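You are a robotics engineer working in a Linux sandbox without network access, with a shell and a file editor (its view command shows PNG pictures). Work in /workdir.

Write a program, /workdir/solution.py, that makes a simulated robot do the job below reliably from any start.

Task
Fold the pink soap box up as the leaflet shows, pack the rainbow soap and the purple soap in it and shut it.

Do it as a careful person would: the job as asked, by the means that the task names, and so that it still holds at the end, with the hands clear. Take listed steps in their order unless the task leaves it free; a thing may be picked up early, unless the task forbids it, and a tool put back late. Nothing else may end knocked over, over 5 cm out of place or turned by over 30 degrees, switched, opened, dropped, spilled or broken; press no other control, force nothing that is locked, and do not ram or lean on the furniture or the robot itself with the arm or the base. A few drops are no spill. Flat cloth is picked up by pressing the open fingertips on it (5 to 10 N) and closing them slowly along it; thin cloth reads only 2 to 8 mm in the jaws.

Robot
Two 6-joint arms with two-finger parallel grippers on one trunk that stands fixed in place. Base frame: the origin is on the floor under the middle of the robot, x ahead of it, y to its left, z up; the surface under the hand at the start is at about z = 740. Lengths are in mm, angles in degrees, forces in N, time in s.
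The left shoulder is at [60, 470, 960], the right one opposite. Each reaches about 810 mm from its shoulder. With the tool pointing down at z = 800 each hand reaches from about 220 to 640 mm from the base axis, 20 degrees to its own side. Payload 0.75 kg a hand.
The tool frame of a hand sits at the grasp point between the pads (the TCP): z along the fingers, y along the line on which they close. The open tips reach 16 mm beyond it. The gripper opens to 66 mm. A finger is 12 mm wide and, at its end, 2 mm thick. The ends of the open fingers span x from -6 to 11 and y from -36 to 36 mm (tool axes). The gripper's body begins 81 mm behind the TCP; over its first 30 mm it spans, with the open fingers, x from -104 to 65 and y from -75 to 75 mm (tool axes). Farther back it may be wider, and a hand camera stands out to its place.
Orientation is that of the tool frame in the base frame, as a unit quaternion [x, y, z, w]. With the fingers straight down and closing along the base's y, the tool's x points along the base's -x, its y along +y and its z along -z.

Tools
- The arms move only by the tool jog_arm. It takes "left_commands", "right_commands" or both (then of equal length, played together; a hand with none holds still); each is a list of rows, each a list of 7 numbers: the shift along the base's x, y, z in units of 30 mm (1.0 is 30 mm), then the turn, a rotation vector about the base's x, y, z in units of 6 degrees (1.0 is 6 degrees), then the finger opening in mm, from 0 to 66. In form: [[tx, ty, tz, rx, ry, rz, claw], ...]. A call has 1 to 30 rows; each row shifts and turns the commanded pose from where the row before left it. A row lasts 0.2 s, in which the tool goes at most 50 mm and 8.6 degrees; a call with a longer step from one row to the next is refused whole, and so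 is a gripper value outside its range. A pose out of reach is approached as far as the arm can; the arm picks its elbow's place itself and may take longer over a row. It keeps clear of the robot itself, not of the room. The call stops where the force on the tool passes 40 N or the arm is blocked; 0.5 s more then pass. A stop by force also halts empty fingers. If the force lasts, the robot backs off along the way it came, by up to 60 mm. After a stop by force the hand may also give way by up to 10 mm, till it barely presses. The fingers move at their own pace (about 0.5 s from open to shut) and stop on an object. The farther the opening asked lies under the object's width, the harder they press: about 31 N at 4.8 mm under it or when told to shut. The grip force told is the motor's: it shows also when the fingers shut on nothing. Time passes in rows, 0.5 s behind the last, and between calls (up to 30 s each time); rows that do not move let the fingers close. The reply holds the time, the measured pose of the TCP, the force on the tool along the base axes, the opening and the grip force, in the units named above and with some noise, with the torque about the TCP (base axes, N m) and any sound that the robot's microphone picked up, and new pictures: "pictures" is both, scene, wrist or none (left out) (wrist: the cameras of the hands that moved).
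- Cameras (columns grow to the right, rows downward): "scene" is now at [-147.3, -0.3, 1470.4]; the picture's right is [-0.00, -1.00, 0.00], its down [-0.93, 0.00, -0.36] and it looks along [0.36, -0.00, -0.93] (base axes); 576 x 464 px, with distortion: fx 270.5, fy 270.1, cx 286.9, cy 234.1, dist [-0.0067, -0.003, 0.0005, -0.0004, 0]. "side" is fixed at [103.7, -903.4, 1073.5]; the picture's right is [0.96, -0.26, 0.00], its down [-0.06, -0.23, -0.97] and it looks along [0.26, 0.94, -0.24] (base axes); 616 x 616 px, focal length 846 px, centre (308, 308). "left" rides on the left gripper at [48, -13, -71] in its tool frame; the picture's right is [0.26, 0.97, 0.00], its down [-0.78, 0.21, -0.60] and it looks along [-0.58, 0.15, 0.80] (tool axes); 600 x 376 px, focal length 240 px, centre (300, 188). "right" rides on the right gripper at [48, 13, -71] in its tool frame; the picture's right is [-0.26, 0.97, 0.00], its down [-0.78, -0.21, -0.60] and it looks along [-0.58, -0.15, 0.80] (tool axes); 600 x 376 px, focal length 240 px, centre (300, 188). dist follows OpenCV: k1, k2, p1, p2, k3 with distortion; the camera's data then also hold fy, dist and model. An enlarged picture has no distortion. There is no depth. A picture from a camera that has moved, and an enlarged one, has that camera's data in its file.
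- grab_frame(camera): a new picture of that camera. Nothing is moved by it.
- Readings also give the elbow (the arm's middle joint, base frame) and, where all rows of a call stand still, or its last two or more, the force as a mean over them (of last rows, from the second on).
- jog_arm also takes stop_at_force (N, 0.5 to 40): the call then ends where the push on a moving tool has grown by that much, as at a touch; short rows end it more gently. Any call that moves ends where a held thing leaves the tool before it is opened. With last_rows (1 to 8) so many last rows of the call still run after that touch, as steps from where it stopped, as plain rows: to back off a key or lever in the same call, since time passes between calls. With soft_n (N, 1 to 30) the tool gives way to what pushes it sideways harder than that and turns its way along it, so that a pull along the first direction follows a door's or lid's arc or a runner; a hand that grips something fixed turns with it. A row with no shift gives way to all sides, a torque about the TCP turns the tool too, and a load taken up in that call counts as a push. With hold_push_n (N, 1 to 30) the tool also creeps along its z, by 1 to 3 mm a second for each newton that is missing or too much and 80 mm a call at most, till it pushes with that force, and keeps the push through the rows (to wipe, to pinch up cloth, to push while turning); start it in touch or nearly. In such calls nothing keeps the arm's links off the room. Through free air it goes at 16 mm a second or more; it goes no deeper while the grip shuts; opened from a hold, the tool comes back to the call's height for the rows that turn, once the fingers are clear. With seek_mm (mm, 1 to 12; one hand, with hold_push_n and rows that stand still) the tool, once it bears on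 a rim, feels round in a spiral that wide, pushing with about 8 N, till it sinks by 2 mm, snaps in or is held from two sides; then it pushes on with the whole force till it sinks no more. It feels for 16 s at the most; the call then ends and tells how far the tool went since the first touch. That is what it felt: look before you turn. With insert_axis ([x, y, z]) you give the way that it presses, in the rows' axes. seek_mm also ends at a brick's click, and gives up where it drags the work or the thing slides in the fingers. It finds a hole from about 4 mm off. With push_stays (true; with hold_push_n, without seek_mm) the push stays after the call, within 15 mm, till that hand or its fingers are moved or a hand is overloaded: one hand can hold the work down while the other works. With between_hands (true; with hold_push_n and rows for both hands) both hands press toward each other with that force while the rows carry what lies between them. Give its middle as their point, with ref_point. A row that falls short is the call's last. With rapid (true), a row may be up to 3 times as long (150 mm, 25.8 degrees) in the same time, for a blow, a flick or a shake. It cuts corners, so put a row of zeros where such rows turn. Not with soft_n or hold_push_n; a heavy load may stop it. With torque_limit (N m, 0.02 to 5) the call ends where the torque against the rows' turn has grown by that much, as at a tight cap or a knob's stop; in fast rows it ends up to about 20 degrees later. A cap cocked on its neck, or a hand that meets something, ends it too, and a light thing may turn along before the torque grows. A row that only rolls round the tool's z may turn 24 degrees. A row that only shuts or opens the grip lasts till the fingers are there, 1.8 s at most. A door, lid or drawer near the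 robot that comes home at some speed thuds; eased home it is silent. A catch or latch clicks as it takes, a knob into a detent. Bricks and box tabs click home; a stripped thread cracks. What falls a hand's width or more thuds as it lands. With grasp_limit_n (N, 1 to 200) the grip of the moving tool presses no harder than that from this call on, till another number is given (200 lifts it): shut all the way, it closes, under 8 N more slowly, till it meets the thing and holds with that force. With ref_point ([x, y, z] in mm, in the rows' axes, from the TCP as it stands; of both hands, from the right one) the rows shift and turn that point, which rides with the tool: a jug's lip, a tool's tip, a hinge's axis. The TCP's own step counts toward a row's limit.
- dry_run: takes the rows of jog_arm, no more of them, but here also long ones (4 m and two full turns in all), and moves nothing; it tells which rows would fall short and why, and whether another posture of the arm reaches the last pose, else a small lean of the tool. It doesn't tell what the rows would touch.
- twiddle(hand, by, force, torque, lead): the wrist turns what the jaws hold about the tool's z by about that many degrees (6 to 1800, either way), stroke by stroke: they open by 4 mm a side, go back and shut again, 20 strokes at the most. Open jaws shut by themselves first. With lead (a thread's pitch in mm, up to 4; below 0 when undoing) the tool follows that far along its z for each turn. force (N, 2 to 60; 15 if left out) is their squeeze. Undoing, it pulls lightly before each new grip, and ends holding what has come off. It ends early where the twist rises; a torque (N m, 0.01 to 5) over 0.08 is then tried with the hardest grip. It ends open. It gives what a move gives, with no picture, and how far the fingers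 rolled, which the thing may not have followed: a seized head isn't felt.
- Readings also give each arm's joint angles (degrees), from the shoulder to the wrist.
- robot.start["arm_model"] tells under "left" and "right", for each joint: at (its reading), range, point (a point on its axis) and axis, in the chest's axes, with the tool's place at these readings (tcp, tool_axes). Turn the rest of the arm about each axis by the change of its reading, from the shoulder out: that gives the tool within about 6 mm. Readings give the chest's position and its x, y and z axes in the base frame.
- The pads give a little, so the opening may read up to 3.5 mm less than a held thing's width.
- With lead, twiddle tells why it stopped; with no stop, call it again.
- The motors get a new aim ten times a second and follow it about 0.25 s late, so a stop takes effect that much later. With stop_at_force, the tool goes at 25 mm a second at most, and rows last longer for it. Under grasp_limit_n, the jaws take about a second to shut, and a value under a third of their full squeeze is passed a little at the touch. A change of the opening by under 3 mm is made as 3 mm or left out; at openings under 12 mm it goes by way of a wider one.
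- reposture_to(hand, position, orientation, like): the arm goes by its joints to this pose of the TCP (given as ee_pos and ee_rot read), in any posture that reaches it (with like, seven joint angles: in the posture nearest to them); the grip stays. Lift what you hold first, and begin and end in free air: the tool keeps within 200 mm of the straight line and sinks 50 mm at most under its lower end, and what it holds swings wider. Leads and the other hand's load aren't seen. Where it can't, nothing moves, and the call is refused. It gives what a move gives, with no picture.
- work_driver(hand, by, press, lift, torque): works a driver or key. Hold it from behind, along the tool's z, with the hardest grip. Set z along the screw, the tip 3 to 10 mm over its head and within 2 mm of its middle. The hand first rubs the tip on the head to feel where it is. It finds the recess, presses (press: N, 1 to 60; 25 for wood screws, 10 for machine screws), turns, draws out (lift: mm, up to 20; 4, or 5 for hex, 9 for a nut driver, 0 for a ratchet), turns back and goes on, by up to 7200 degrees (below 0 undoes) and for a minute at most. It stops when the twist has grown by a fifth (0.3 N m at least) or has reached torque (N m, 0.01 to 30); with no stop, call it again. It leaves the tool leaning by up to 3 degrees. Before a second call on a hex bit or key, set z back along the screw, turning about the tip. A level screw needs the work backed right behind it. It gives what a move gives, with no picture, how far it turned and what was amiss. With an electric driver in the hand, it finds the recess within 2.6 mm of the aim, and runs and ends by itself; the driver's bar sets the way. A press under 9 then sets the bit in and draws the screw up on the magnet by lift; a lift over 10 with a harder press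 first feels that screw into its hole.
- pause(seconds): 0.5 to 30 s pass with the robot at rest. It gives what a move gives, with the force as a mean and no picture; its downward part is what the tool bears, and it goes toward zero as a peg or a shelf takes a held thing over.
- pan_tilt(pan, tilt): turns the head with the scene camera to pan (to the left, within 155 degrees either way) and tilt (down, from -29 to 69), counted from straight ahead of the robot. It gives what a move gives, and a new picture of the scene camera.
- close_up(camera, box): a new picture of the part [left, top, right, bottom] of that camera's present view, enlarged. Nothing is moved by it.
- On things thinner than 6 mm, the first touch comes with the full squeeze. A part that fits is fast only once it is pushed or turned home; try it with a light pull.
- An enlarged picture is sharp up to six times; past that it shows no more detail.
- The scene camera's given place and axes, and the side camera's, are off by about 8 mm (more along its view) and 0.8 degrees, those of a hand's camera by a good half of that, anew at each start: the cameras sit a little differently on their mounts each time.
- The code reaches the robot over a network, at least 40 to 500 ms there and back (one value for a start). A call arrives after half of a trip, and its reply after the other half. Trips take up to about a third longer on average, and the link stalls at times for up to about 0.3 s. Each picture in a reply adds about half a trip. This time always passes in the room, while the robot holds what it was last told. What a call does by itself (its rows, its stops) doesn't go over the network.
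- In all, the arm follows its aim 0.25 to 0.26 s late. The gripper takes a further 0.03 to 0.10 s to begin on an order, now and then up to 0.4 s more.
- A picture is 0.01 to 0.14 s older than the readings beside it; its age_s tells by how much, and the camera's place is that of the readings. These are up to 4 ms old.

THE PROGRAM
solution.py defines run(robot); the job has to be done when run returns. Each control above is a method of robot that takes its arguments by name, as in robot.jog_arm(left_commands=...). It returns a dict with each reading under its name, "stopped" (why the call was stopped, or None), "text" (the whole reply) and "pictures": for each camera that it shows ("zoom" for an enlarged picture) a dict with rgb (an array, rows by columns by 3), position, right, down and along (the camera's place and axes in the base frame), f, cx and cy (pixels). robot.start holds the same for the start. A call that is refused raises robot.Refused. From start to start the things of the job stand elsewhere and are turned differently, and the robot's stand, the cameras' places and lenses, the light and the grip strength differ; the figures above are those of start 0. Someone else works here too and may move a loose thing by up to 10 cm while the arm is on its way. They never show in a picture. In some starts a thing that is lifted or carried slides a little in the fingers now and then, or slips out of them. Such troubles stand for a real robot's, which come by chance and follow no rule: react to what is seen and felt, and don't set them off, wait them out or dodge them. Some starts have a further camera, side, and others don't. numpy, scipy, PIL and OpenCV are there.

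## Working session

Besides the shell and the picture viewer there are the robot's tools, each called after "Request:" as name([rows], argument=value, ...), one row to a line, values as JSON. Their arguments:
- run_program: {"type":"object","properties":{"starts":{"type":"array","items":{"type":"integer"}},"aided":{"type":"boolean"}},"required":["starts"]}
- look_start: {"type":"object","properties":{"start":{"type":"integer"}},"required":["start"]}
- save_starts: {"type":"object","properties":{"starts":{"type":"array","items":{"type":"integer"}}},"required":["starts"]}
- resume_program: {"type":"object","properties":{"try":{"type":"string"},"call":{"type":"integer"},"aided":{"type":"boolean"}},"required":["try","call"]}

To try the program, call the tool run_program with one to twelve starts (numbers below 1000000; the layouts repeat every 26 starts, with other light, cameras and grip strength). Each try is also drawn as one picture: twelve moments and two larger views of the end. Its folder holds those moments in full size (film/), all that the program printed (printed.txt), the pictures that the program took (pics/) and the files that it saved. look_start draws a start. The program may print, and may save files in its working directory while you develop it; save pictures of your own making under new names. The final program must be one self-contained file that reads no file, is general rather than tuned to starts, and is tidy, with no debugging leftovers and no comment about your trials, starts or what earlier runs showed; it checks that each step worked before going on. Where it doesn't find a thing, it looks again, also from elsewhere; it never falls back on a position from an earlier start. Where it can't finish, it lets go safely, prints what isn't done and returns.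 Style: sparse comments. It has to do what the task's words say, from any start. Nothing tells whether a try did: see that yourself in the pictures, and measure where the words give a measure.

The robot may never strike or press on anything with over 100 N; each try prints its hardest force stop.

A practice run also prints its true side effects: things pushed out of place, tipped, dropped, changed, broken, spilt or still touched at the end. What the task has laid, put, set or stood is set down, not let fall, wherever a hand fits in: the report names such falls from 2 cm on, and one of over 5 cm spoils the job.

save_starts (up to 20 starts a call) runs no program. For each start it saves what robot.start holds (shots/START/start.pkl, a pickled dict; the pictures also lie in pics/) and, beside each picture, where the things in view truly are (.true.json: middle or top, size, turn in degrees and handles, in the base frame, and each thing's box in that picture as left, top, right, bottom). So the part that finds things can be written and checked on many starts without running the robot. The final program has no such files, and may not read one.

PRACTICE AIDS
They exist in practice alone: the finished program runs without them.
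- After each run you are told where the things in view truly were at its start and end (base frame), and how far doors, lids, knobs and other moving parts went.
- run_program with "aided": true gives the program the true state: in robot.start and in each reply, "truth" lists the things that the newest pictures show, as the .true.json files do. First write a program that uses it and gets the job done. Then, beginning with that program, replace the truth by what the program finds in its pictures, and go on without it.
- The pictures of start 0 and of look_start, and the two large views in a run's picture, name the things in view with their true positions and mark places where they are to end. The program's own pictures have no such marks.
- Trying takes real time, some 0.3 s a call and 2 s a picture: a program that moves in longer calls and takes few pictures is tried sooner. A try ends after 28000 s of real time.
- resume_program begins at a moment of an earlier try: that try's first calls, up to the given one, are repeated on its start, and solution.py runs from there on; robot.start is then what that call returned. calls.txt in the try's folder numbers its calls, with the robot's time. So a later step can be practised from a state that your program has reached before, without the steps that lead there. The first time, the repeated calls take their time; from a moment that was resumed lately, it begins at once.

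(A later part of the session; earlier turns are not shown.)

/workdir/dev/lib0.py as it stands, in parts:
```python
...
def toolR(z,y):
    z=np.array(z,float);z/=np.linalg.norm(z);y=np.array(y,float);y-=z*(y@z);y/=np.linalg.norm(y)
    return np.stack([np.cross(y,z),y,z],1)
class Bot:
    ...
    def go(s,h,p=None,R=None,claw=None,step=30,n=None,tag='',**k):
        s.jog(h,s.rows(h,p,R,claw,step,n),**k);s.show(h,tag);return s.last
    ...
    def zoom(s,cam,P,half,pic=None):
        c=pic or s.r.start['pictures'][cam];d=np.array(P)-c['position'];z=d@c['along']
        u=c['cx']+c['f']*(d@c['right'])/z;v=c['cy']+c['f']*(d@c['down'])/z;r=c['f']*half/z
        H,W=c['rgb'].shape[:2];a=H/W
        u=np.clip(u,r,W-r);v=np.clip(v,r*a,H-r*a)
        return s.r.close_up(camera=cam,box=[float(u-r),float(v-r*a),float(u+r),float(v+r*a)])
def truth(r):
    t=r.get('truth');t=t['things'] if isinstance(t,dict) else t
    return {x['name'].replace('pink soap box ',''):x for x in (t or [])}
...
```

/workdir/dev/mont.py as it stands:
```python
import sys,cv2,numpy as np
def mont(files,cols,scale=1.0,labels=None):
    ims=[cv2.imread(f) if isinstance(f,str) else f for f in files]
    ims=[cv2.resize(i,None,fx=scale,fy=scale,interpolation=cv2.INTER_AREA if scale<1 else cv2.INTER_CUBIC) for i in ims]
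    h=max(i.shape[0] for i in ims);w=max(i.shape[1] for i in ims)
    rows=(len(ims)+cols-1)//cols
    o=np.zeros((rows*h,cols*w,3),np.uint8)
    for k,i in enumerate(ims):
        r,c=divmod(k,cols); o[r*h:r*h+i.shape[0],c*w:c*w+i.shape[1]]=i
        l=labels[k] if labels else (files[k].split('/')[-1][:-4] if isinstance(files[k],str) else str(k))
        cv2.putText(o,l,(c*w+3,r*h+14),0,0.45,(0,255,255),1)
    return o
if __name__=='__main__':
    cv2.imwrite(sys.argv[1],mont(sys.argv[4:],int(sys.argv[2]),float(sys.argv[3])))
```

View /workdir/dev/m.png

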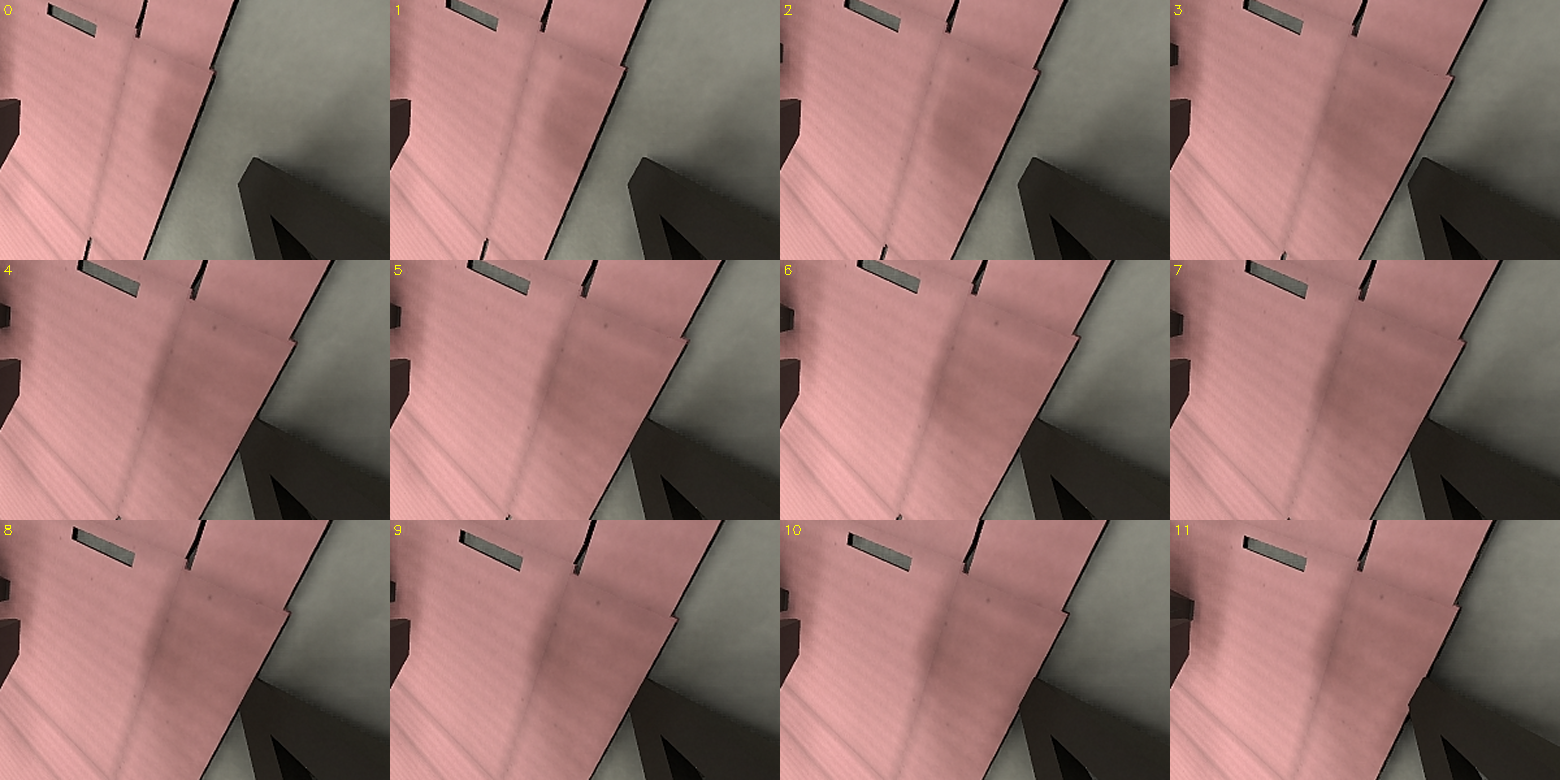

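View /workdir/runs/005_start9/film.png

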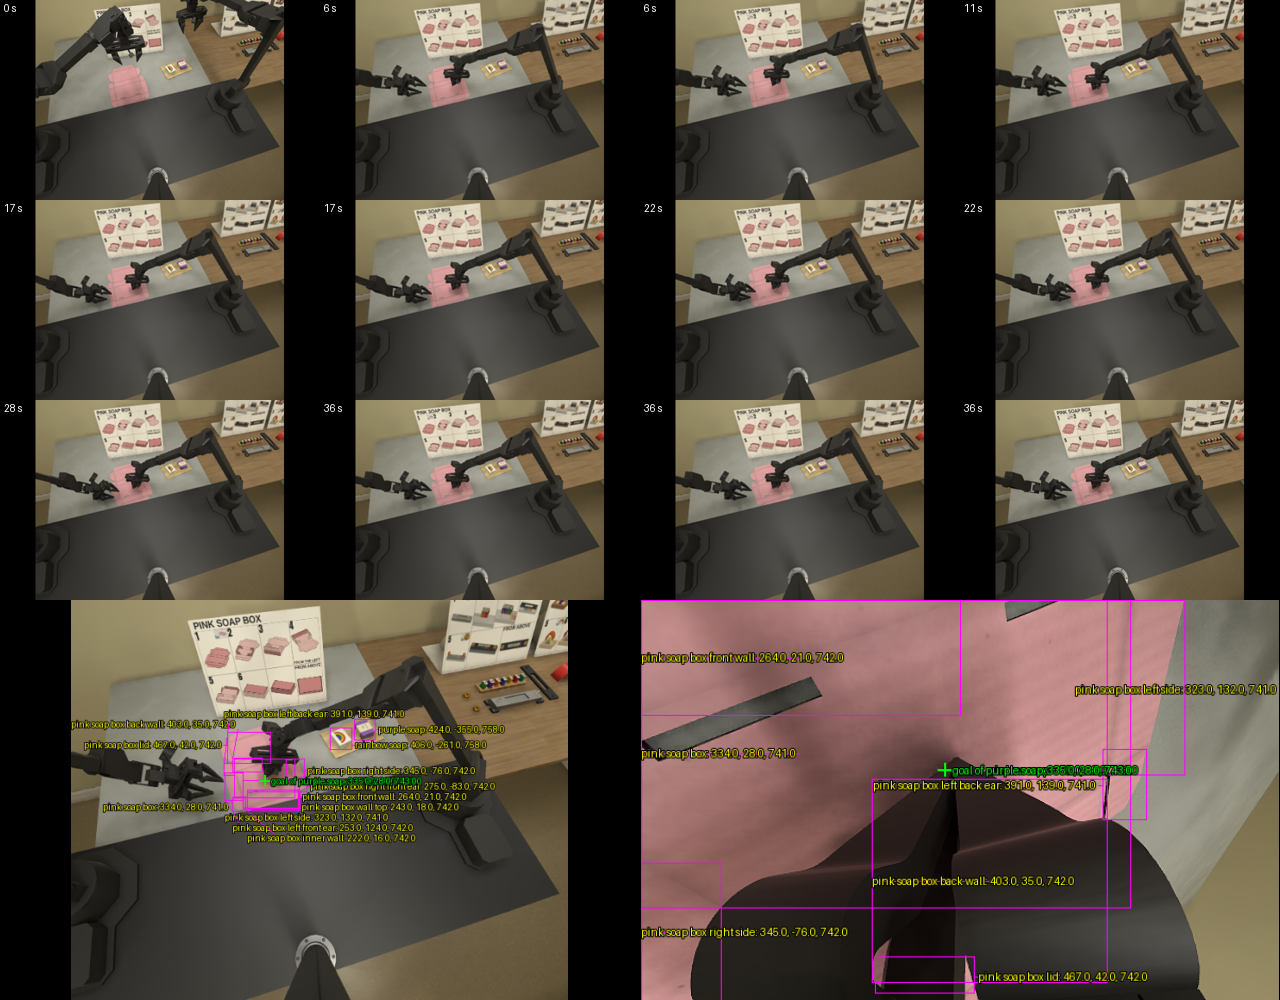

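```bash
cd /workdir; python3 - <<'E'
import json,glob,pickle,numpy as np,collections
A=collections.defaultdict(list)
for s in range(26):
    T={}
    for f in glob.glob(f'shots/{s}/pics/*.true.json'):
        for t in json.load(open(f))['things']: T[t['name']]=t
    b=T['pink soap box']; a=np.radians(b['yaw']); R=np.array([[np.cos(a),np.sin(a),0],[-np.sin(a),np.cos(a),0],[0,0,1]]); c=np.array(b['centre'])
    for n,t in T.items():
        if 'pivot' in t: A[n].append(np.r_[(R@(t['centre']-c))[:2],(R@(t['pivot']-c))[:2]])
        if 'top' in t: A[n].append((R@(t['top']-c))[:2])
for n in sorted(A): print(n,np.mean(A[n],0).round(1),len(A[n]))
E
cat >> dev/lib0.py <<'E'
class Kin:
    IDX=[0,1,3,4,5,6]
    def __init__(s,start,h):
        m=start['arm_model'][h];I=s.IDX
        s.at=np.radians(np.array(m['at'])[I]);s.pt=np.array(m['point'])[I]+start['chest position']
        s.ax=np.array(m['axis'])[I];s.ax/=np.linalg.norm(s.ax,axis=1)[:,None]
        s.lim=np.radians(np.array(m['range'])[I])
        s.tcp=np.array(m['tcp'])+start['chest position'];s.R0=Rot.from_matrix(np.array(m['tool_axes']).T).as_matrix()
    def fk(s,q,full=False):
        R=np.eye(3);t=np.zeros(3);A=[];P=[]
        for i in range(6):
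            A.append(R@s.ax[i]);P.append(R@s.pt[i]+t)
            Ri=Rot.from_rotvec(s.ax[i]*(q[i]-s.at[i])).as_matrix()
            t=t+R@(s.pt[i]-Ri@s.pt[i]);R=R@Ri
        p=R@s.tcp+t;A=np.array(A);P=np.array(P)
        J=np.r_[np.cross(A,p-P).T,A.T]
        return (p,R@s.R0,J,A,P) if full else (p,R@s.R0,J)
    def ik(s,p,R,q):
        q=np.array(q,float)
        for _ in range(60):
            a,Ra,J=s.fk(q);e=np.r_[p-a,200*Rot.from_matrix(R@Ra.T).as_rotvec()]
            if np.linalg.norm(e)<.01:break
            J=J*np.array([1,1,1,200,200,200])[:,None]
            d=np.linalg.solve(J.T@J+np.eye(6)*4,J.T@e);q+=d*min(1,.3/np.abs(d).max())
        return q,np.linalg.norm(e)
E
cat > dev/e3.py <<'E'
def run(robot):
    b=Bot(robot);b.show=lambda *a:None
    rng=np.random.default_rng(1);log=[]
    def rec(h,tag):
        log.append(dict(h=h,tag=tag,p=b.p[h].copy(),R=b.R[h].copy(),r={k:v for k,v in b.last.items() if k not in('pictures','text','truth')}))
    T=truth(robot.start)['pink soap box'];c=np.array(T['centre'])
    b.go('left',[300,380,1050]);b.go('right',[300,-380,1050])
    for cam in ('scene',):
        b.zoom(cam,c+[30,0,0],230);b.zoom(cam,c+[100,0,0],140);b.zoom(cam,c+[-20,0,0],140)
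    for h,sg in(('left',1),('right',-1)):
        K=Kin(robot.start,h);k=0
        while k<14:
            p=np.array([rng.uniform(300,450),rng.uniform(-60,220)*sg,rng.uniform(850,900)])
            az=np.radians(rng.uniform(-120,0))*sg;t=np.radians(rng.uniform(0,50))
            d=np.array([np.cos(az),np.sin(az),0]);z=d*np.sin(t)+[0,0,-np.cos(t)]
            a=np.radians(rng.uniform(-90,20))*sg;R=toolR(z,[-np.sin(a),np.cos(a),0])
            q0=np.radians(np.array(b.last[h+'_joint angles'])[K.IDX])
            q,e=K.ik(p,R,q0)
            if e>.1 or q[2]<.4 or abs(q[4])<.4 or abs(q[3])>1.7:continue
            k+=1
            b.go(h,p,R,pictures='wrist');rec(h,'arrive')
            s=rng.choice([-1,1],6)
            for sgn in (1,-1):
                pp,RR,_=K.fk(q+sgn*s*np.radians(2.0));b.go(h,pp,RR,n=2);rec(h,'away')
                b.go(h,p,R,n=4);rec(h,'back')
        b.go(h,[300,380*sg,1050],toolR([0,0,-1],[0,1,0]))
    pickle.dump((log,{k:v for k,v in robot.start.items() if k not in('pictures',)}),open('log.pkl','wb'))
E
cat dev/lib0.py dev/e3.py > solution.py
```

```text
pink soap box back wall [-0.  69.5 -0.  51.5] 26
pink soap box front wall [ -0.1 -70.   -0.2 -51.9] 26
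pink soap box inner wall [  -0.2 -112.4   -0.2  -94.5] 20
pink soap box inside [-0.1  1.5] 26
pink soap box left back ear [-104.3   68.7 -105.2   48. ] 23
pink soap box left front ear [-104.4  -70.3 -105.3  -48.3] 19
pink soap box left lid wing [-94.5 136.4 -82.  134.2] 15
pink soap box left side [-1.047e+02 -1.000e-01 -8.660e+01 -2.000e-01] 24
pink soap box lid [  0.2 134.1   0.   87.3] 21
pink soap box lid flap [-0.000e+00  1.942e+02 -1.000e-01  1.804e+02] 11
pink soap box right back ear [104.3  68.5 105.4  47.9] 23
pink soap box right front ear [104.3 -70.4 105.2 -48.3] 16
pink soap box right lid wing [ 94.7 136.3  82.1 134. ] 15
pink soap box right side [104.6  -0.2  86.5  -0.3] 26
pink soap box wall top [ -0.  -91.4  -0.1 -87.9] 25
```

Request:
run_program(starts=[17], aided=true)

```text
start 17: the program ran to its end; ended at 227 s after 147 calls; force stops 0; side effects: none; picture: runs/006_start17/film.png
truly, at the start (base frame, mm): pink soap box middle [382.0, 97.0, 741.0], turned -96.0 degrees; rainbow soap middle [320.0, -131.0, 758.0], turned -130.0 degrees; pink soap box inside top [384.0, 97.0, 743.0], turned -96.0 degrees; purple soap middle [389.0, -198.0, 758.0], turned -137.0 degrees; pink soap box inner wall middle [271.0, 110.0, 741.0], turned to -0.0 degrees (shut 90.0, open 0.0); pink soap box wall top middle [292.0, 107.0, 741.0], turned to -0.0 degrees (shut 90.0, open 0.0); pink soap box front wall middle [313.0, 105.0, 741.0], turned to -0.0 degrees (shut 90.0, open 0.0); soap board middle [354.0, -165.0, 743.0], turned -134.0 degrees; pink soap box right front ear middle [301.0, 1.0, 741.0], turned to 0.0 degrees (shut 90.0, open 0.0); pink soap box left front ear middle [324.0, 209.0, 741.0], turned to 0.0 degrees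 (shut 90.0, open 0.0); pink soap box right side middle [371.0, -7.0, 741.0], turned to 0.0 degrees (shut 90.0, open 0.0); pink soap box left side middle [394.0, 201.0, 741.0], turned to 0.0 degrees (shut 90.0, open 0.0); pink soap box back wall middle [452.0, 89.0, 741.0], turned to -0.0 degrees (shut 90.0, open 0.0); pink soap box right back ear middle [439.0, -14.0, 741.0], turned to 0.0 degrees (shut 90.0, open 0.0); pink soap box left back ear middle [463.0, 193.0, 741.0], turned to 0.0 degrees (shut 90.0, open 0.0); pink soap box lid middle [516.0, 82.0, 741.0], turned to -0.0 degrees (shut 90.0, open 0.0)
truly, at the end (base frame, mm): pink soap box middle [382.0, 97.0, 741.0], turned -96.0 degrees; rainbow soap middle [320.0, -131.0, 758.0], turned -130.0 degrees; pink soap box inside top [384.0, 97.0, 743.0], turned -96.0 degrees; purple soap middle [389.0, -198.0, 758.0], turned -137.0 degrees; pink soap box left front ear middle [324.0, 209.0, 741.0], turned to 0.0 degrees (shut 90.0, open 0.0); pink soap box left side middle [394.0, 201.0, 741.0], turned to 0.0 degrees (shut 90.0, open 0.0); soap board middle [354.0, -165.0, 743.0], turned -134.0 degrees; pink soap box left back ear middle [463.0, 193.0, 741.0], turned to 0.0 degrees (shut 90.0, open 0.0); pink soap box inner wall middle [271.0, 110.0, 741.0], turned to -0.0 degrees (shut 90.0, open 0.0); pink soap box wall top middle [292.0, 107.0, 741.0], turned to -0.0 degrees (shut 90.0, open 0.0); pink soap box front wall middle [313.0, 105.0, 741.0], turned to -0.0 degrees (shut 90.0, open 0.0); pink soap box left lid wing middle [529.0, 176.0, 741.0], turned to 0.0 degrees (shut 90.0, open 0.0)
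truly, parts that move: pink soap box inner wall turns from 90 (shut) to 0 (open) degrees: -0 at the start, -0 to -0 on the way, -0 at the end; pink soap box wall top turns from 90 (shut) to 0 (open) degrees: -0 at the start, -0 to -0 on the way, -0 at the end; pink soap box front wall turns from 90 (shut) to 0 (open) degrees: -0 at the start, -0 to -0 on the way, -0 at the end; pink soap box right front ear turns from 90 (shut) to 0 (open) degrees: 0 at the start, 0 to 0 on the way, 0 at the end; pink soap box left front ear turns from 90 (shut) to 0 (open) degrees: 0 at the start, 0 to 0 on the way, 0 at the end; pink soap box right side turns from 90 (shut) to 0 (open) degrees: 0 at the start, 0 to 0 on the way, 0 at the end; pink soap box left side turns from 90 (shut) to 0 (open) degrees: 0 at the start, 0 to 0 on the way, 0 at the end; pink soap box back wall turns from 90 (shut) to 0 (open) degrees: -0 at the start, -0 to -0 on the way, -0 at the end
```

```bash
cd /workdir; ls runs/006*
```

```text
calls.txt
film
film.png
log.pkl
pics
printed.txt
solution.py
```

```bash
cd /workdir; cat > dev/a3.py <<'E'
exec(open('/workdir/dev/lib0.py').read())
import sys
np.set_printoptions(precision=2,suppress=True,linewidth=170)
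log,st=pickle.load(open(sys.argv[1],'rb'))
for h in('left','right'):
    K=Kin(st,h);L=[l for l in log if l['h']==h];out=[]
    for l in L:
        r=l['r'];qm=np.radians(np.array(r[h+'_joint angles'])[K.IDX])
        p=np.array(r[h+'_ee_pos']);R=Rot.from_quat(r[h+'_ee_rot']).as_matrix()
        q,e=K.ik(p,R,qm);qc,e=K.ik(l['p'],l['R'],qm)
        J=K.fk(q)[2].copy();J[:3]/=1000
        tau=J.T@np.r_[r[h+'_ft_force'],r[h+'_wrist_torque']]
        out.append((np.degrees(q),np.degrees(q-qc),tau,np.degrees(q-qm)))
    print(h,'ik-vs-reading',np.abs([o[3] for o in out]).max(0))
    for i in range(0,len(L),5):
        a,b=out[i+2],out[i+4]
        print('q',a[0].round(0),'bias',(a[1]+b[1])/2,'band',np.abs(a[1]-b[1])/2)
    E=np.array([o[1] for o in out]);Tq=np.array([o[2] for o in out])
    d=np.array([out[i+2][1]-out[i+4][1] for i in range(0,len(L),5)]);dt=np.array([out[i+2][2]-out[i+4][2] for i in range(0,len(L),5)])
    print('kp Nm/deg',(d*dt).sum(0)/(d*d).sum(0),'fric',np.abs(dt).mean(0)/2,'taubias',np.mean([(out[i+2][2]+out[i+4][2])/2 for i in range(0,len(L),5)],0))
E
python3 dev/a3.py runs/006_start17/log.pkl; cd runs/006_start17/pics;  python3 /workdir/dev/mont.py /workdir/dev/m.png 3 1.0 *zoom.png
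```

```text
left ik-vs-reading [0.14 0.22 0.39 0.25 0.25 0.32]
q [ 44.  15. 113. -13.  41.  10.] bias [-0.56 -0.35  0.16  2.24  0.6  -2.35] band [0.29 0.77 0.43 0.14 0.05 0.04]
q [ 40.   5. 131.  67.  27. -78.] bias [-0.76  0.09 -0.12 -0.95  1.83  0.96] band [0.2  1.04 0.51 0.24 0.17 0.06]
q [55. 28. 89. 18. 44. 64.] bias [ 0.17  0.33  0.74 -0.5  -0.23  0.69] band [0.27 0.8  0.23 0.22 0.49 0.3 ]
q [60. 43. 57.  0. 75. 38.] bias [-0.16  0.5   0.81  0.39 -0.37 -0.2 ] band [0.25 0.73 0.48 0.09 0.28 0.02]
q [ 45.  22. 107.  41.  48.  27.] bias [-0.06  0.15  0.5   0.11 -0.21  0.49] band [0.16 0.95 0.41 0.28 0.31 0.16]
q [ 37.  26.  99.  52.  50. -11.] bias [-0.18  0.21  0.32  0.4   0.32  0.19] band [0.18 0.6  0.42 0.22 0.23 0.21]
q [ 74.  34.  84. -51.  48.  71.] bias [-0.09  0.08  0.98  0.23 -0.78 -0.48] band [0.21 0.94 0.26 0.26 0.46 0.18]
q [ 28.  22. 107.  42.  46.  -1.] bias [-0.12 -0.2   0.72  0.78  0.13 -0.29] band [0.26 0.67 0.45 0.18 0.14 0.19]
q [37. 43. 68. 36. 68. 41.] bias [ 0.11  0.31  1.29 -0.03 -0.83  0.38] band [0.19 0.99 0.61 0.1  0.31 0.31]
q [ 49.  19. 103.  -2.  55.  51.] bias [ 0.03 -0.27  0.43  0.07  0.06  0.07] band [0.17 0.86 0.28 0.15 0.05 0.16]
q [50. 52. 44. 14. 80.  4.] bias [-0.3   0.3   1.08  1.   -0.3  -0.38] band [0.15 0.75 0.71 0.17 0.45 0.06]
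q [ 52.  20. 107. -34.  32.  75.] bias [ 0.01  0.04  0.69  0.38 -0.4  -0.43] band [0.28 1.12 0.36 0.67 0.27 0.7 ]
q [46. 59. 37. 12. 81. 39.] bias [ 0.08  0.42  1.38  0.39 -0.75  0.21] band [0.03 0.91 0.21 0.43 0.16 0.06]
q [ 50.  31.  83.  11.  62. -14.] bias [-0.49  0.69 -0.23  1.34  0.9  -0.85] band [0.13 1.21 0.53 0.18 0.11 0.19]
kp Nm/deg [-0.21  0.49  2.87  0.44  1.7   0.05] fric [0.38 0.62 1.4  0.19 0.79 0.03] taubias [-0.    0.28  0.16 -0.01  0.02  0.  ]
right ik-vs-reading [0.09 0.14 0.18 0.2  0.18 0.22]
q [ 42.  19. 106. -13.  28.  58.] bias [-0.13  0.08  0.76  0.14 -0.27 -0.28] band [0.23 0.78 0.53 0.36 0.33 0.32]
q [ 52.  33.  87. -18.  50.   7.] bias [-0.63  0.49  0.86  1.4  -0.22 -1.66] band [0.18 0.63 0.57 0.14 0.12 0.32]
q [ 63.  28.  95. -19.  47.  90.] bias [ 0.03  0.52  0.73 -0.51 -0.29  0.42] band [0.16 0.9  0.72 0.03 0.03 0.46]
q [ 42.  22. 107.  70.  41. -17.] bias [-0.17  0.18  0.44  0.44  0.06 -0.01] band [0.1  0.88 0.64 0.42 0.24 0.51]
q [49. 45. 62.  0. 75. -8.] bias [-0.38  1.14 -0.57  0.93  0.93 -0.69] band [0.2  1.   0.75 0.35 0.   0.1 ]
q [ 31.  14. 117.  54.  35. -96.] bias [-0.62  0.64 -0.81 -1.29  2.4   1.15] band [0.24 0.73 0.35 0.11 0.24 0.13]
q [ 29.  22. 104.  52.  43. -74.] bias [-0.51  0.81 -0.54 -0.06  1.76  0.25] band [0.13 1.07 0.79 0.53 0.42 0.13]
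q [43. 37. 73. 10. 70. 25.] bias [-0.19  0.6   0.67  0.36 -0.22 -0.29] band [0.18 0.57 0.6  0.1  0.25 0.15]
q [ 57.  23.  99.  -6.  46. -13.] bias [-0.61  0.34 -0.23  1.76  0.83 -2.18] band [0.09 0.52 0.46 0.11 0.29 0.11]
q [ 64.  26.  97. -49.  46.  80.] bias [-0.1   0.34  0.68 -0.14 -0.66 -0.28] band [0.24 0.69 0.42 0.11 0.2  0.18]
q [60. 28. 92. -3. 49.  0.] bias [-0.3   0.43  0.35  1.12  0.27 -1.24] band [0.13 0.92 0.21 0.11 0.43 0.01]
q [56. 47. 60. 15. 58.  9.] bias [-0.13  0.57  0.43  0.63 -0.1  -0.32] band [0.17 0.66 0.46 0.07 0.36 0.36]
q [ 64.  51.  57. -38.  57.  34.] bias [-0.15  0.14  1.22  0.61 -0.73 -0.84] band [0.15 0.72 0.2  0.11 0.25 0.19]
q [ 55.  35.  85. -31.  44.   0.] bias [-0.44  0.94 -0.07  2.25 -0.02 -2.53] band [0.28 0.57 0.27 0.11 0.49 0.29]
kp Nm/deg [ 1.79  0.36  2.85 -0.33 -0.12  0.03] fric [0.37 0.66 1.61 0.17 0.88 0.02] taubias [-0.02  0.24  0.04 -0.   -0.07  0.01]
```

View /workdir/dev/m.png

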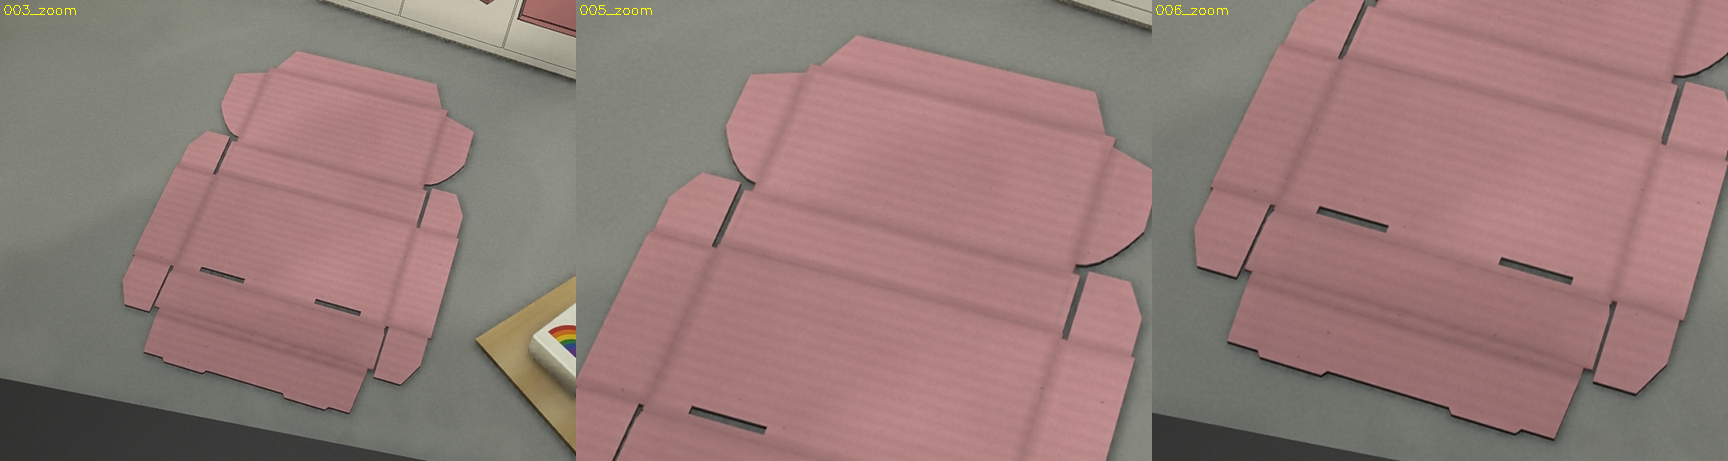

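```bash
cd /workdir; cat > dev/a3b.py <<'E'
exec(open('/workdir/dev/lib0.py').read())
import sys
np.set_printoptions(precision=1,suppress=True,linewidth=170)
log,st=pickle.load(open(sys.argv[1],'rb'))
for h in('left','right'):
    L=[l for l in log if l['h']==h];print(st[h+'_ee_rot'])
    def err(l):
        r=l['r'];return np.r_[np.array(r[h+'_ee_pos'])-l['p'],np.degrees(Rot.from_matrix(l['R'].T@Rot.from_quat(r[h+'_ee_rot']).as_matrix()).as_rotvec())]
    for i in range(0,len(L),5):
        print(L[i]['p'].round(0),L[i]['R'][:,2].round(1),'bias',(err(L[i+2])+err(L[i+4]))/2,'band',(err(L[i+2])-err(L[i+4]))/2,'F',(np.array(L[i+2]['r'][h+'_ft_force'])-L[i+4]['r'][h+'_ft_force'])/2)
E
python3 dev/a3b.py runs/006_start17/log.pkl
cat > dev/rect.py <<'E'
import json,cv2,numpy as np,sys
def cam(f):
    c={k:np.array(v) if isinstance(v,list) else v for k,v in json.load(open(f[:-4]+'.json')).items()};c['bgr']=cv2.imread(f);return c
def proj(c,P):
    d=P-c['position'];z=d@c['along'];return np.stack([c['cx']+c['f']*(d@c['right'])/z,c['cy']+c['f']*(d@c['down'])/z],-1)
def rect(c,ctr,yaw,z,box,s):
    a=np.radians(yaw);X,Y=np.meshgrid(np.arange(box[0],box[1],1/s),np.arange(box[3],box[2],-1/s))
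    P=np.stack([ctr[0]+X*np.cos(a)-Y*np.sin(a),ctr[1]+X*np.sin(a)+Y*np.cos(a),X*0+z],-1)
    uv=proj(c,P).astype(np.float32)-.5
    return cv2.remap(c['bgr'],uv[...,0],uv[...,1],cv2.INTER_CUBIC)
E
python3 - <<'E'
import sys;sys.path.insert(0,'/workdir/dev')
from rect import *
c=cam('/workdir/runs/006_start17/pics/003_zoom.png')
im=rect(c,[382,97],-96,742.6,[-150,150,-160,230],3)
for x in range(-150,150,10):
    cv2.line(im,((x+150)*3,0),((x+150)*3,8 if x%50 else 20),(0,255,0),1)
for y in range(-160,230,10):
    cv2.line(im,(0,(230-y)*3),(8 if y%50 else 20,(230-y)*3),(0,255,0),1)
cv2.imwrite('/workdir/dev/m.png',im)
E
```

```text
[0.001, 1.0, 0.005, -0.002]
[377. 206. 857.] [ 0.3 -0.  -1. ] bias [-2.9  2.1  0.4  1.2  0.8  0.1] band [ 2.8  0.6 -3.3 -0.1  0.3 -0.1] F [ 3.4 -3.8 -0.8]
[304. 151. 877.] [ 0.1 -0.6 -0.8] bias [-1.8  2.3 -0.4  1.3  0.6 -0.7] band [ 0.2  2.4  4.2 -0.4 -0.4  0.2] F [-4.2  3.3  1.9]
[331.  13. 888.] [ 0.  -0.4 -0.9] bias [-2.5  3.3 -7.5 -1.  -0.1 -0.4] band [-1.2 -2.8 -5.4 -0.1  0.2 -0.3] F [ 3.5 -5.5 -1.1]
[342. -15. 898.] [ 0.1 -0.1 -1. ] bias [-1.2  2.6 -9.2 -0.3  1.  -0.1] band [ 2.   0.9 -4.5 -0.3  0.4 -0.3] F [ 3.4 -4.8  0.3]
[306.  88. 873.] [-0.2 -0.5 -0.8] bias [-1.4  2.1 -3.4 -0.3  0.1 -0.9] band [-0.6  3.8 -9.8 -1.   0.2 -0.8] F [-1.4  0.8 -2.8]
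[376.  83. 888.] [-0.1 -0.6 -0.8] bias [-1.6  1.6 -2.6  0.2  0.5 -0.9] band [-4.5  1.4 -7.6 -0.5  1.1 -0.5] F [-0.8  0.5 -1.4]
[329. -37. 893.] [ 0.7 -0.2 -0.7] bias [-1.7  2.7 -6.9  0.3  0.7  0.9] band [-1.   0.6  8.1 -0.1 -0.5 -0.2] F [-2.3  7.8  1.7]
[408. 174. 864.] [-0.  -0.5 -0.8] bias [-3.5  1.  -0.8  0.3  0.5 -0.6] band [-4.3  0.7 -7.6 -0.7  0.8 -0. ] F [-2.   0.  -2.9]
[434.  58. 879.] [-0.3 -0.5 -0.8] bias [-3.4  2.1 -9.9 -0.6  0.2 -1.2] band [ 0.6 -2.8 -6.1 -0.1  0.1 -0.4] F [ 5.3 -4.5 -1.5]
[337. 155. 861.] [ 0.1 -0.  -1. ] bias [-1.9  1.7  0.  -0.1  0.2 -0.1] band [ 3.3 -1.2  7.5  0.8 -0.8  0. ] F [ 1.2 -1.3  2.9]
[404. -10. 870.] [-0.1 -0.2 -1. ] bias [-2.5  2.6 -8.1  0.8  1.  -0.4] band [-0.1 -3.3 11.6  0.3 -0.9  0.5] F [-1.1  0.5  2. ]
[409. 123. 872.] [ 0.5 -0.1 -0.9] bias [-3.1  1.8 -4.3 -0.   0.6  0.3] band [ 0.2  2.6  6.7  0.2 -0.1 -0.3] F [-3.5  5.2  1.9]
[449.   8. 863.] [-0.1 -0.2 -1. ] bias [ -3.9   1.  -11.5  -0.4   1.   -0.6] band [ -0.1   2.7 -10.9  -0.9   0.4  -0.3] F [-2.5  2.3 -1.8]
[355.  66. 868.] [-0.1 -0.2 -1. ] bias [-1.6  1.9 -4.5  1.4  1.  -0.4] band [ 0.5  2.   7.7 -0.2 -0.5 -0.1] F [-4.   5.5  1. ]
[0.0, 1.0, -0.004, -0.003]
[ 446. -157.  890.] [ 0.4  0.2 -0.9] bias [-2.5 -3.1 -5.   0.4  0.5 -0.1] band [-0.6  2.5 -4.1  0.3  0.5 -0.2] F [4.  4.2 0. ]
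[415. -87. 857.] [ 0.3  0.  -0.9] bias [-2.3 -6.2 -9.9 -1.1  1.4 -0.5] band [-3.8 -3.  -8.6 -0.   1.2 -0.2] F [-2.1 -1.9 -1.6]
[328. -50. 862.] [ 0.3  0.1 -0.9] bias [-1.3 -4.1 -7.7  0.9 -0.1 -0.2] band [ -1.6  -6.  -11.6   1.6   0.3   0.3] F [-0.8 -1.1 -2.3]
[346. -51. 897.] [-0.1  0.8 -0.7] bias [-0.7 -1.9 -3.2  0.1  0.2  0.8] band [-3.2 -0.5  4.9 -0.5  0.1 -0.4] F [-4.8 -3.2  1.1]
[412. -64. 860.] [ 0.  0. -1.] bias [-1.3 -2.2 -7.9 -1.1  1.4 -0.1] band [ 3.5 -0.6 -5.6  0.3  0.3  0.2] F [ 5.1  5.3 -0.3]
[ 391. -166.  882.] [ 0.1  0.6 -0.8] bias [-1.8 -1.7 -2.  -2.   0.4  0.5] band [ 3.2  0.2  7.3  0.6 -0.6 -0.5] F [2.  1.1 2.5]
[ 429. -145.  880.] [ 0.   0.6 -0.8] bias [-1.5 -1.8 -3.7 -1.5  0.6  0.8] band [-1.8  0.2  5.4  0.4 -0.6  0. ] F [-5.4 -3.   0.9]
[416. -88. 881.] [-0.1  0.1 -1. ] bias [-2.  -2.8 -8.6  0.2  1.   0.2] band [-0.8 -3.5 -8.2  0.5  0.7  0.5] F [-1.9 -2.5 -1.8]
[323. -83. 857.] [ 0.2  0.1 -1. ] bias [-0.6 -2.6 -2.6 -1.3  0.7 -0.4] band [ 2.4  1.8  6.4  0.3 -0.6 -0. ] F [1.8 1.9 1.3]
[381. -66. 898.] [ 0.6  0.1 -0.8] bias [-1.  -1.9 -6.5  0.   0.4 -0.8] band [-1.2  2.  -3.9  0.2  0.2 -0.4] F [ 2.1  5.6 -1. ]
[318. -41. 855.] [ 0.2  0.2 -1. ] bias [-2.3 -3.3 -6.  -0.8  1.1 -0.2] band [-1.2 -0.4  6.6  0.1 -0.3 -0.2] F [-4.5 -5.5  1.8]
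[358.  54. 854.] [-0.   0.4 -0.9] bias [-1.7 -1.9 -8.  -0.2  0.9  0.4] band [-1.7  0.6 -4.5  0.1  0.6 -0.5] F [4.5 7.2 0. ]
[424.  43. 855.] [ 0.6  0.  -0.8] bias [-2.2 -3.2 -9.5 -0.5  0.9 -1.1] band [ 0.   3.8  9.2 -0.3 -1.1  0.1] F [0.8 1.8 1.1]
[431. -57. 854.] [ 0.5  0.1 -0.9] bias [ -2.2  -2.6 -11.1  -1.8   1.   -0.8] band [ 1.7 -3.8  3.8  0.2  0.3 -0. ] F [-3.1 -5.   1. ]
```

View /workdir/dev/m.png

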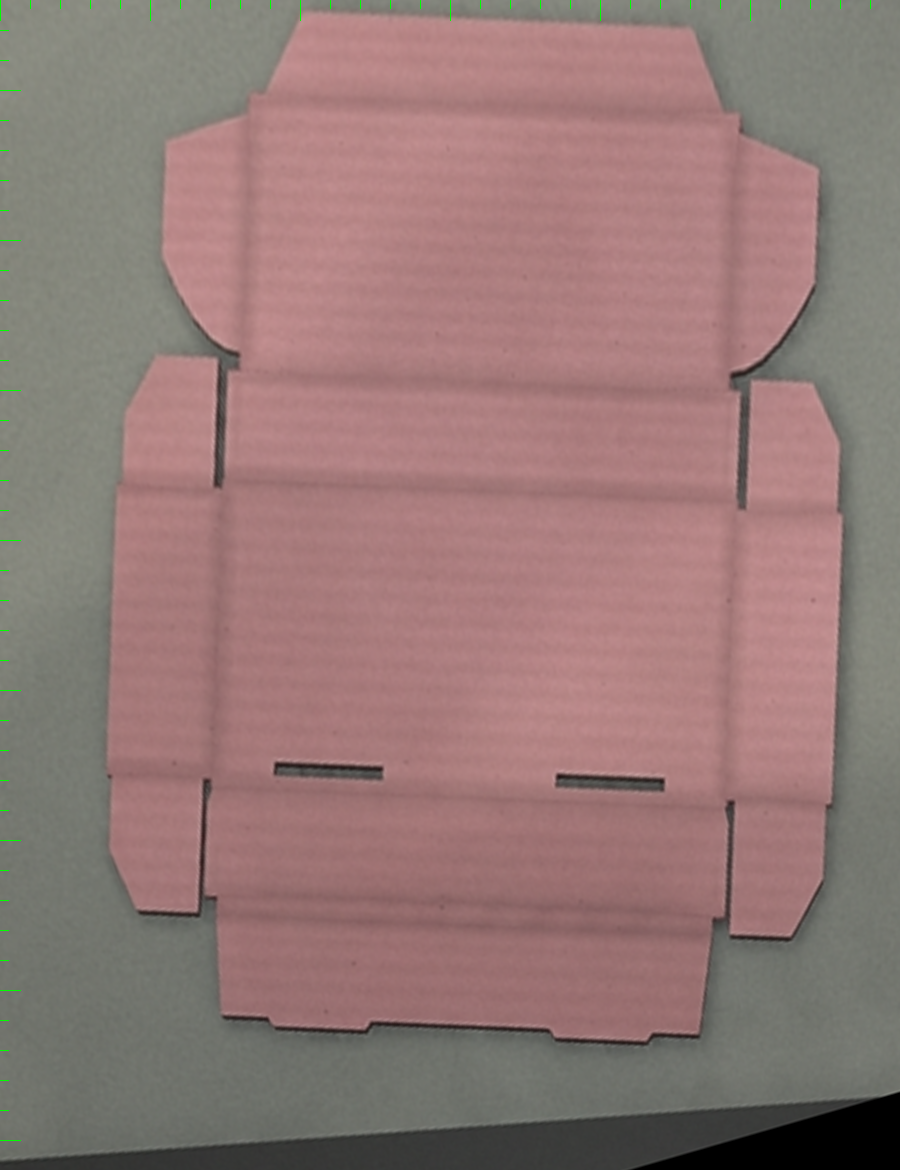

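```bash
cd /workdir; python3 - <<'E'
import numpy as np
from scipy.optimize import least_squares
# left / right pairs in the rectified picture
P={'flapTop':((303,13),(692,28)),'flapBase':((266,94),(723,113)),'lidCorner':((250,94),(739,114)),'wingRootF':((249,116),(738,133)),
'wingTip':((166,142),(819,169)),'wingMid':((163,258),(815,284)),'w1':((183,303),(793,324)),'w2':((205,334),(768,355)),'wingRootB':((240,353),(731,374)),
'backTop':((229,371),(740,392)),'earBin':((218,359),(751,381)),'earBend':((156,356),(812,383)),'earBout':((125,412),(839,442)),'earBroot':((123,486),(837,514)),
'sideB':((118,486),(842,514)),'cutB':((214,486),(746,509)),'cutB2':((222,487),(737,509)),'sideF':((108,774),(832,802)),'earFout':((110,848),(823,879)),'earFend':((138,909),(791,936)),'earFin':((199,912),(730,934)),
'frontEnd':((205,896),(724,917)),'topC':((217,897),(713,917)),'innerC':((222,1015),(700,1034)),'tab0':((269,1017),(653,1032)),'tab1':((275,1025),(648,1040)),'tab2':((367,1028),(555,1037)),'tab3':((372,1021),(550,1029)),
'slotOB':((275,762),(665,778)),'slotIB':((383,766),(556,774)),'slotIF':((383,779),(556,787)),'slotOF':((274,775),(664,791))}
def H(h,p):
    p=(np.array(p,float)-[470,640])/3*[1,-1];M=np.array([[1+h[0],h[1],h[2]],[h[3],1+h[4],h[5]],[h[6]/1e3,h[7]/1e3,1]]);v=M@[*p,1];return v[:2]/v[2]
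def res(h):
    Q={k:(H(h,a),H(h,b)) for k,(a,b) in P.items()};r=[]
    for a,b in Q.values(): r+=[a[0]+b[0],a[1]-b[1]]
    r+=[3*(Q['sideB'][1][0]-122.7),3*(Q['sideF'][1][0]-122.7),3*(Q['sideB'][1][1]-48.2),3*(Q['sideF'][1][1]+48.2),3*(Q['flapTop'][1][1]-208),3*(Q['tab1'][1][1]+130.3),3*(Q['lidCorner'][1][1]-180.5)]
    return r
s=least_squares(res,np.zeros(8));print(np.abs(s.fun).max(),s.fun[-7:].round(1))
print({k:tuple(((H(s.x,a)*[-1,1]+H(s.x,b))/2).round(1).tolist()) for k,(a,b) in P.items()})
E
```

```text
1.1473101576181648 [-0.4  0.4 -0.   0.1  0.7 -0.  -0.8]
{'flapTop': (65.8, 208.2), 'flapBase': (77.3, 180.5), 'lidCorner': (82.7, 180.3), 'wingRootF': (82.7, 173.5), 'wingTip': (110.5, 163.1), 'wingMid': (110.3, 124.6), 'w1': (103.2, 110.4), 'w2': (95.3, 100.0), 'wingRootB': (83.1, 93.6), 'backTop': (86.5, 87.6), 'earBin': (90.2, 91.5), 'earBend': (111.1, 91.6), 'earBout': (120.9, 72.4), 'earBroot': (120.9, 48.0), 'sideB': (122.6, 48.0), 'cutB': (90.1, 48.8), 'cutB2': (87.2, 48.7), 'sideF': (122.7, -48.4), 'earFout': (120.9, -73.7), 'earFend': (110.7, -93.5), 'earFin': (90.0, -93.7), 'frontEnd': (88.0, -88.1), 'topC': (84.1, -88.3), 'innerC': (81.1, -127.7), 'tab0': (65.1, -127.7), 'tab1': (63.3, -130.4), 'tab2': (31.9, -130.4), 'tab3': (30.2, -127.9), 'slotOB': (66.1, -42.4), 'slotIB': (29.3, -42.4), 'slotIF': (29.3, -46.7), 'slotOF': (66.1, -46.7)}
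```

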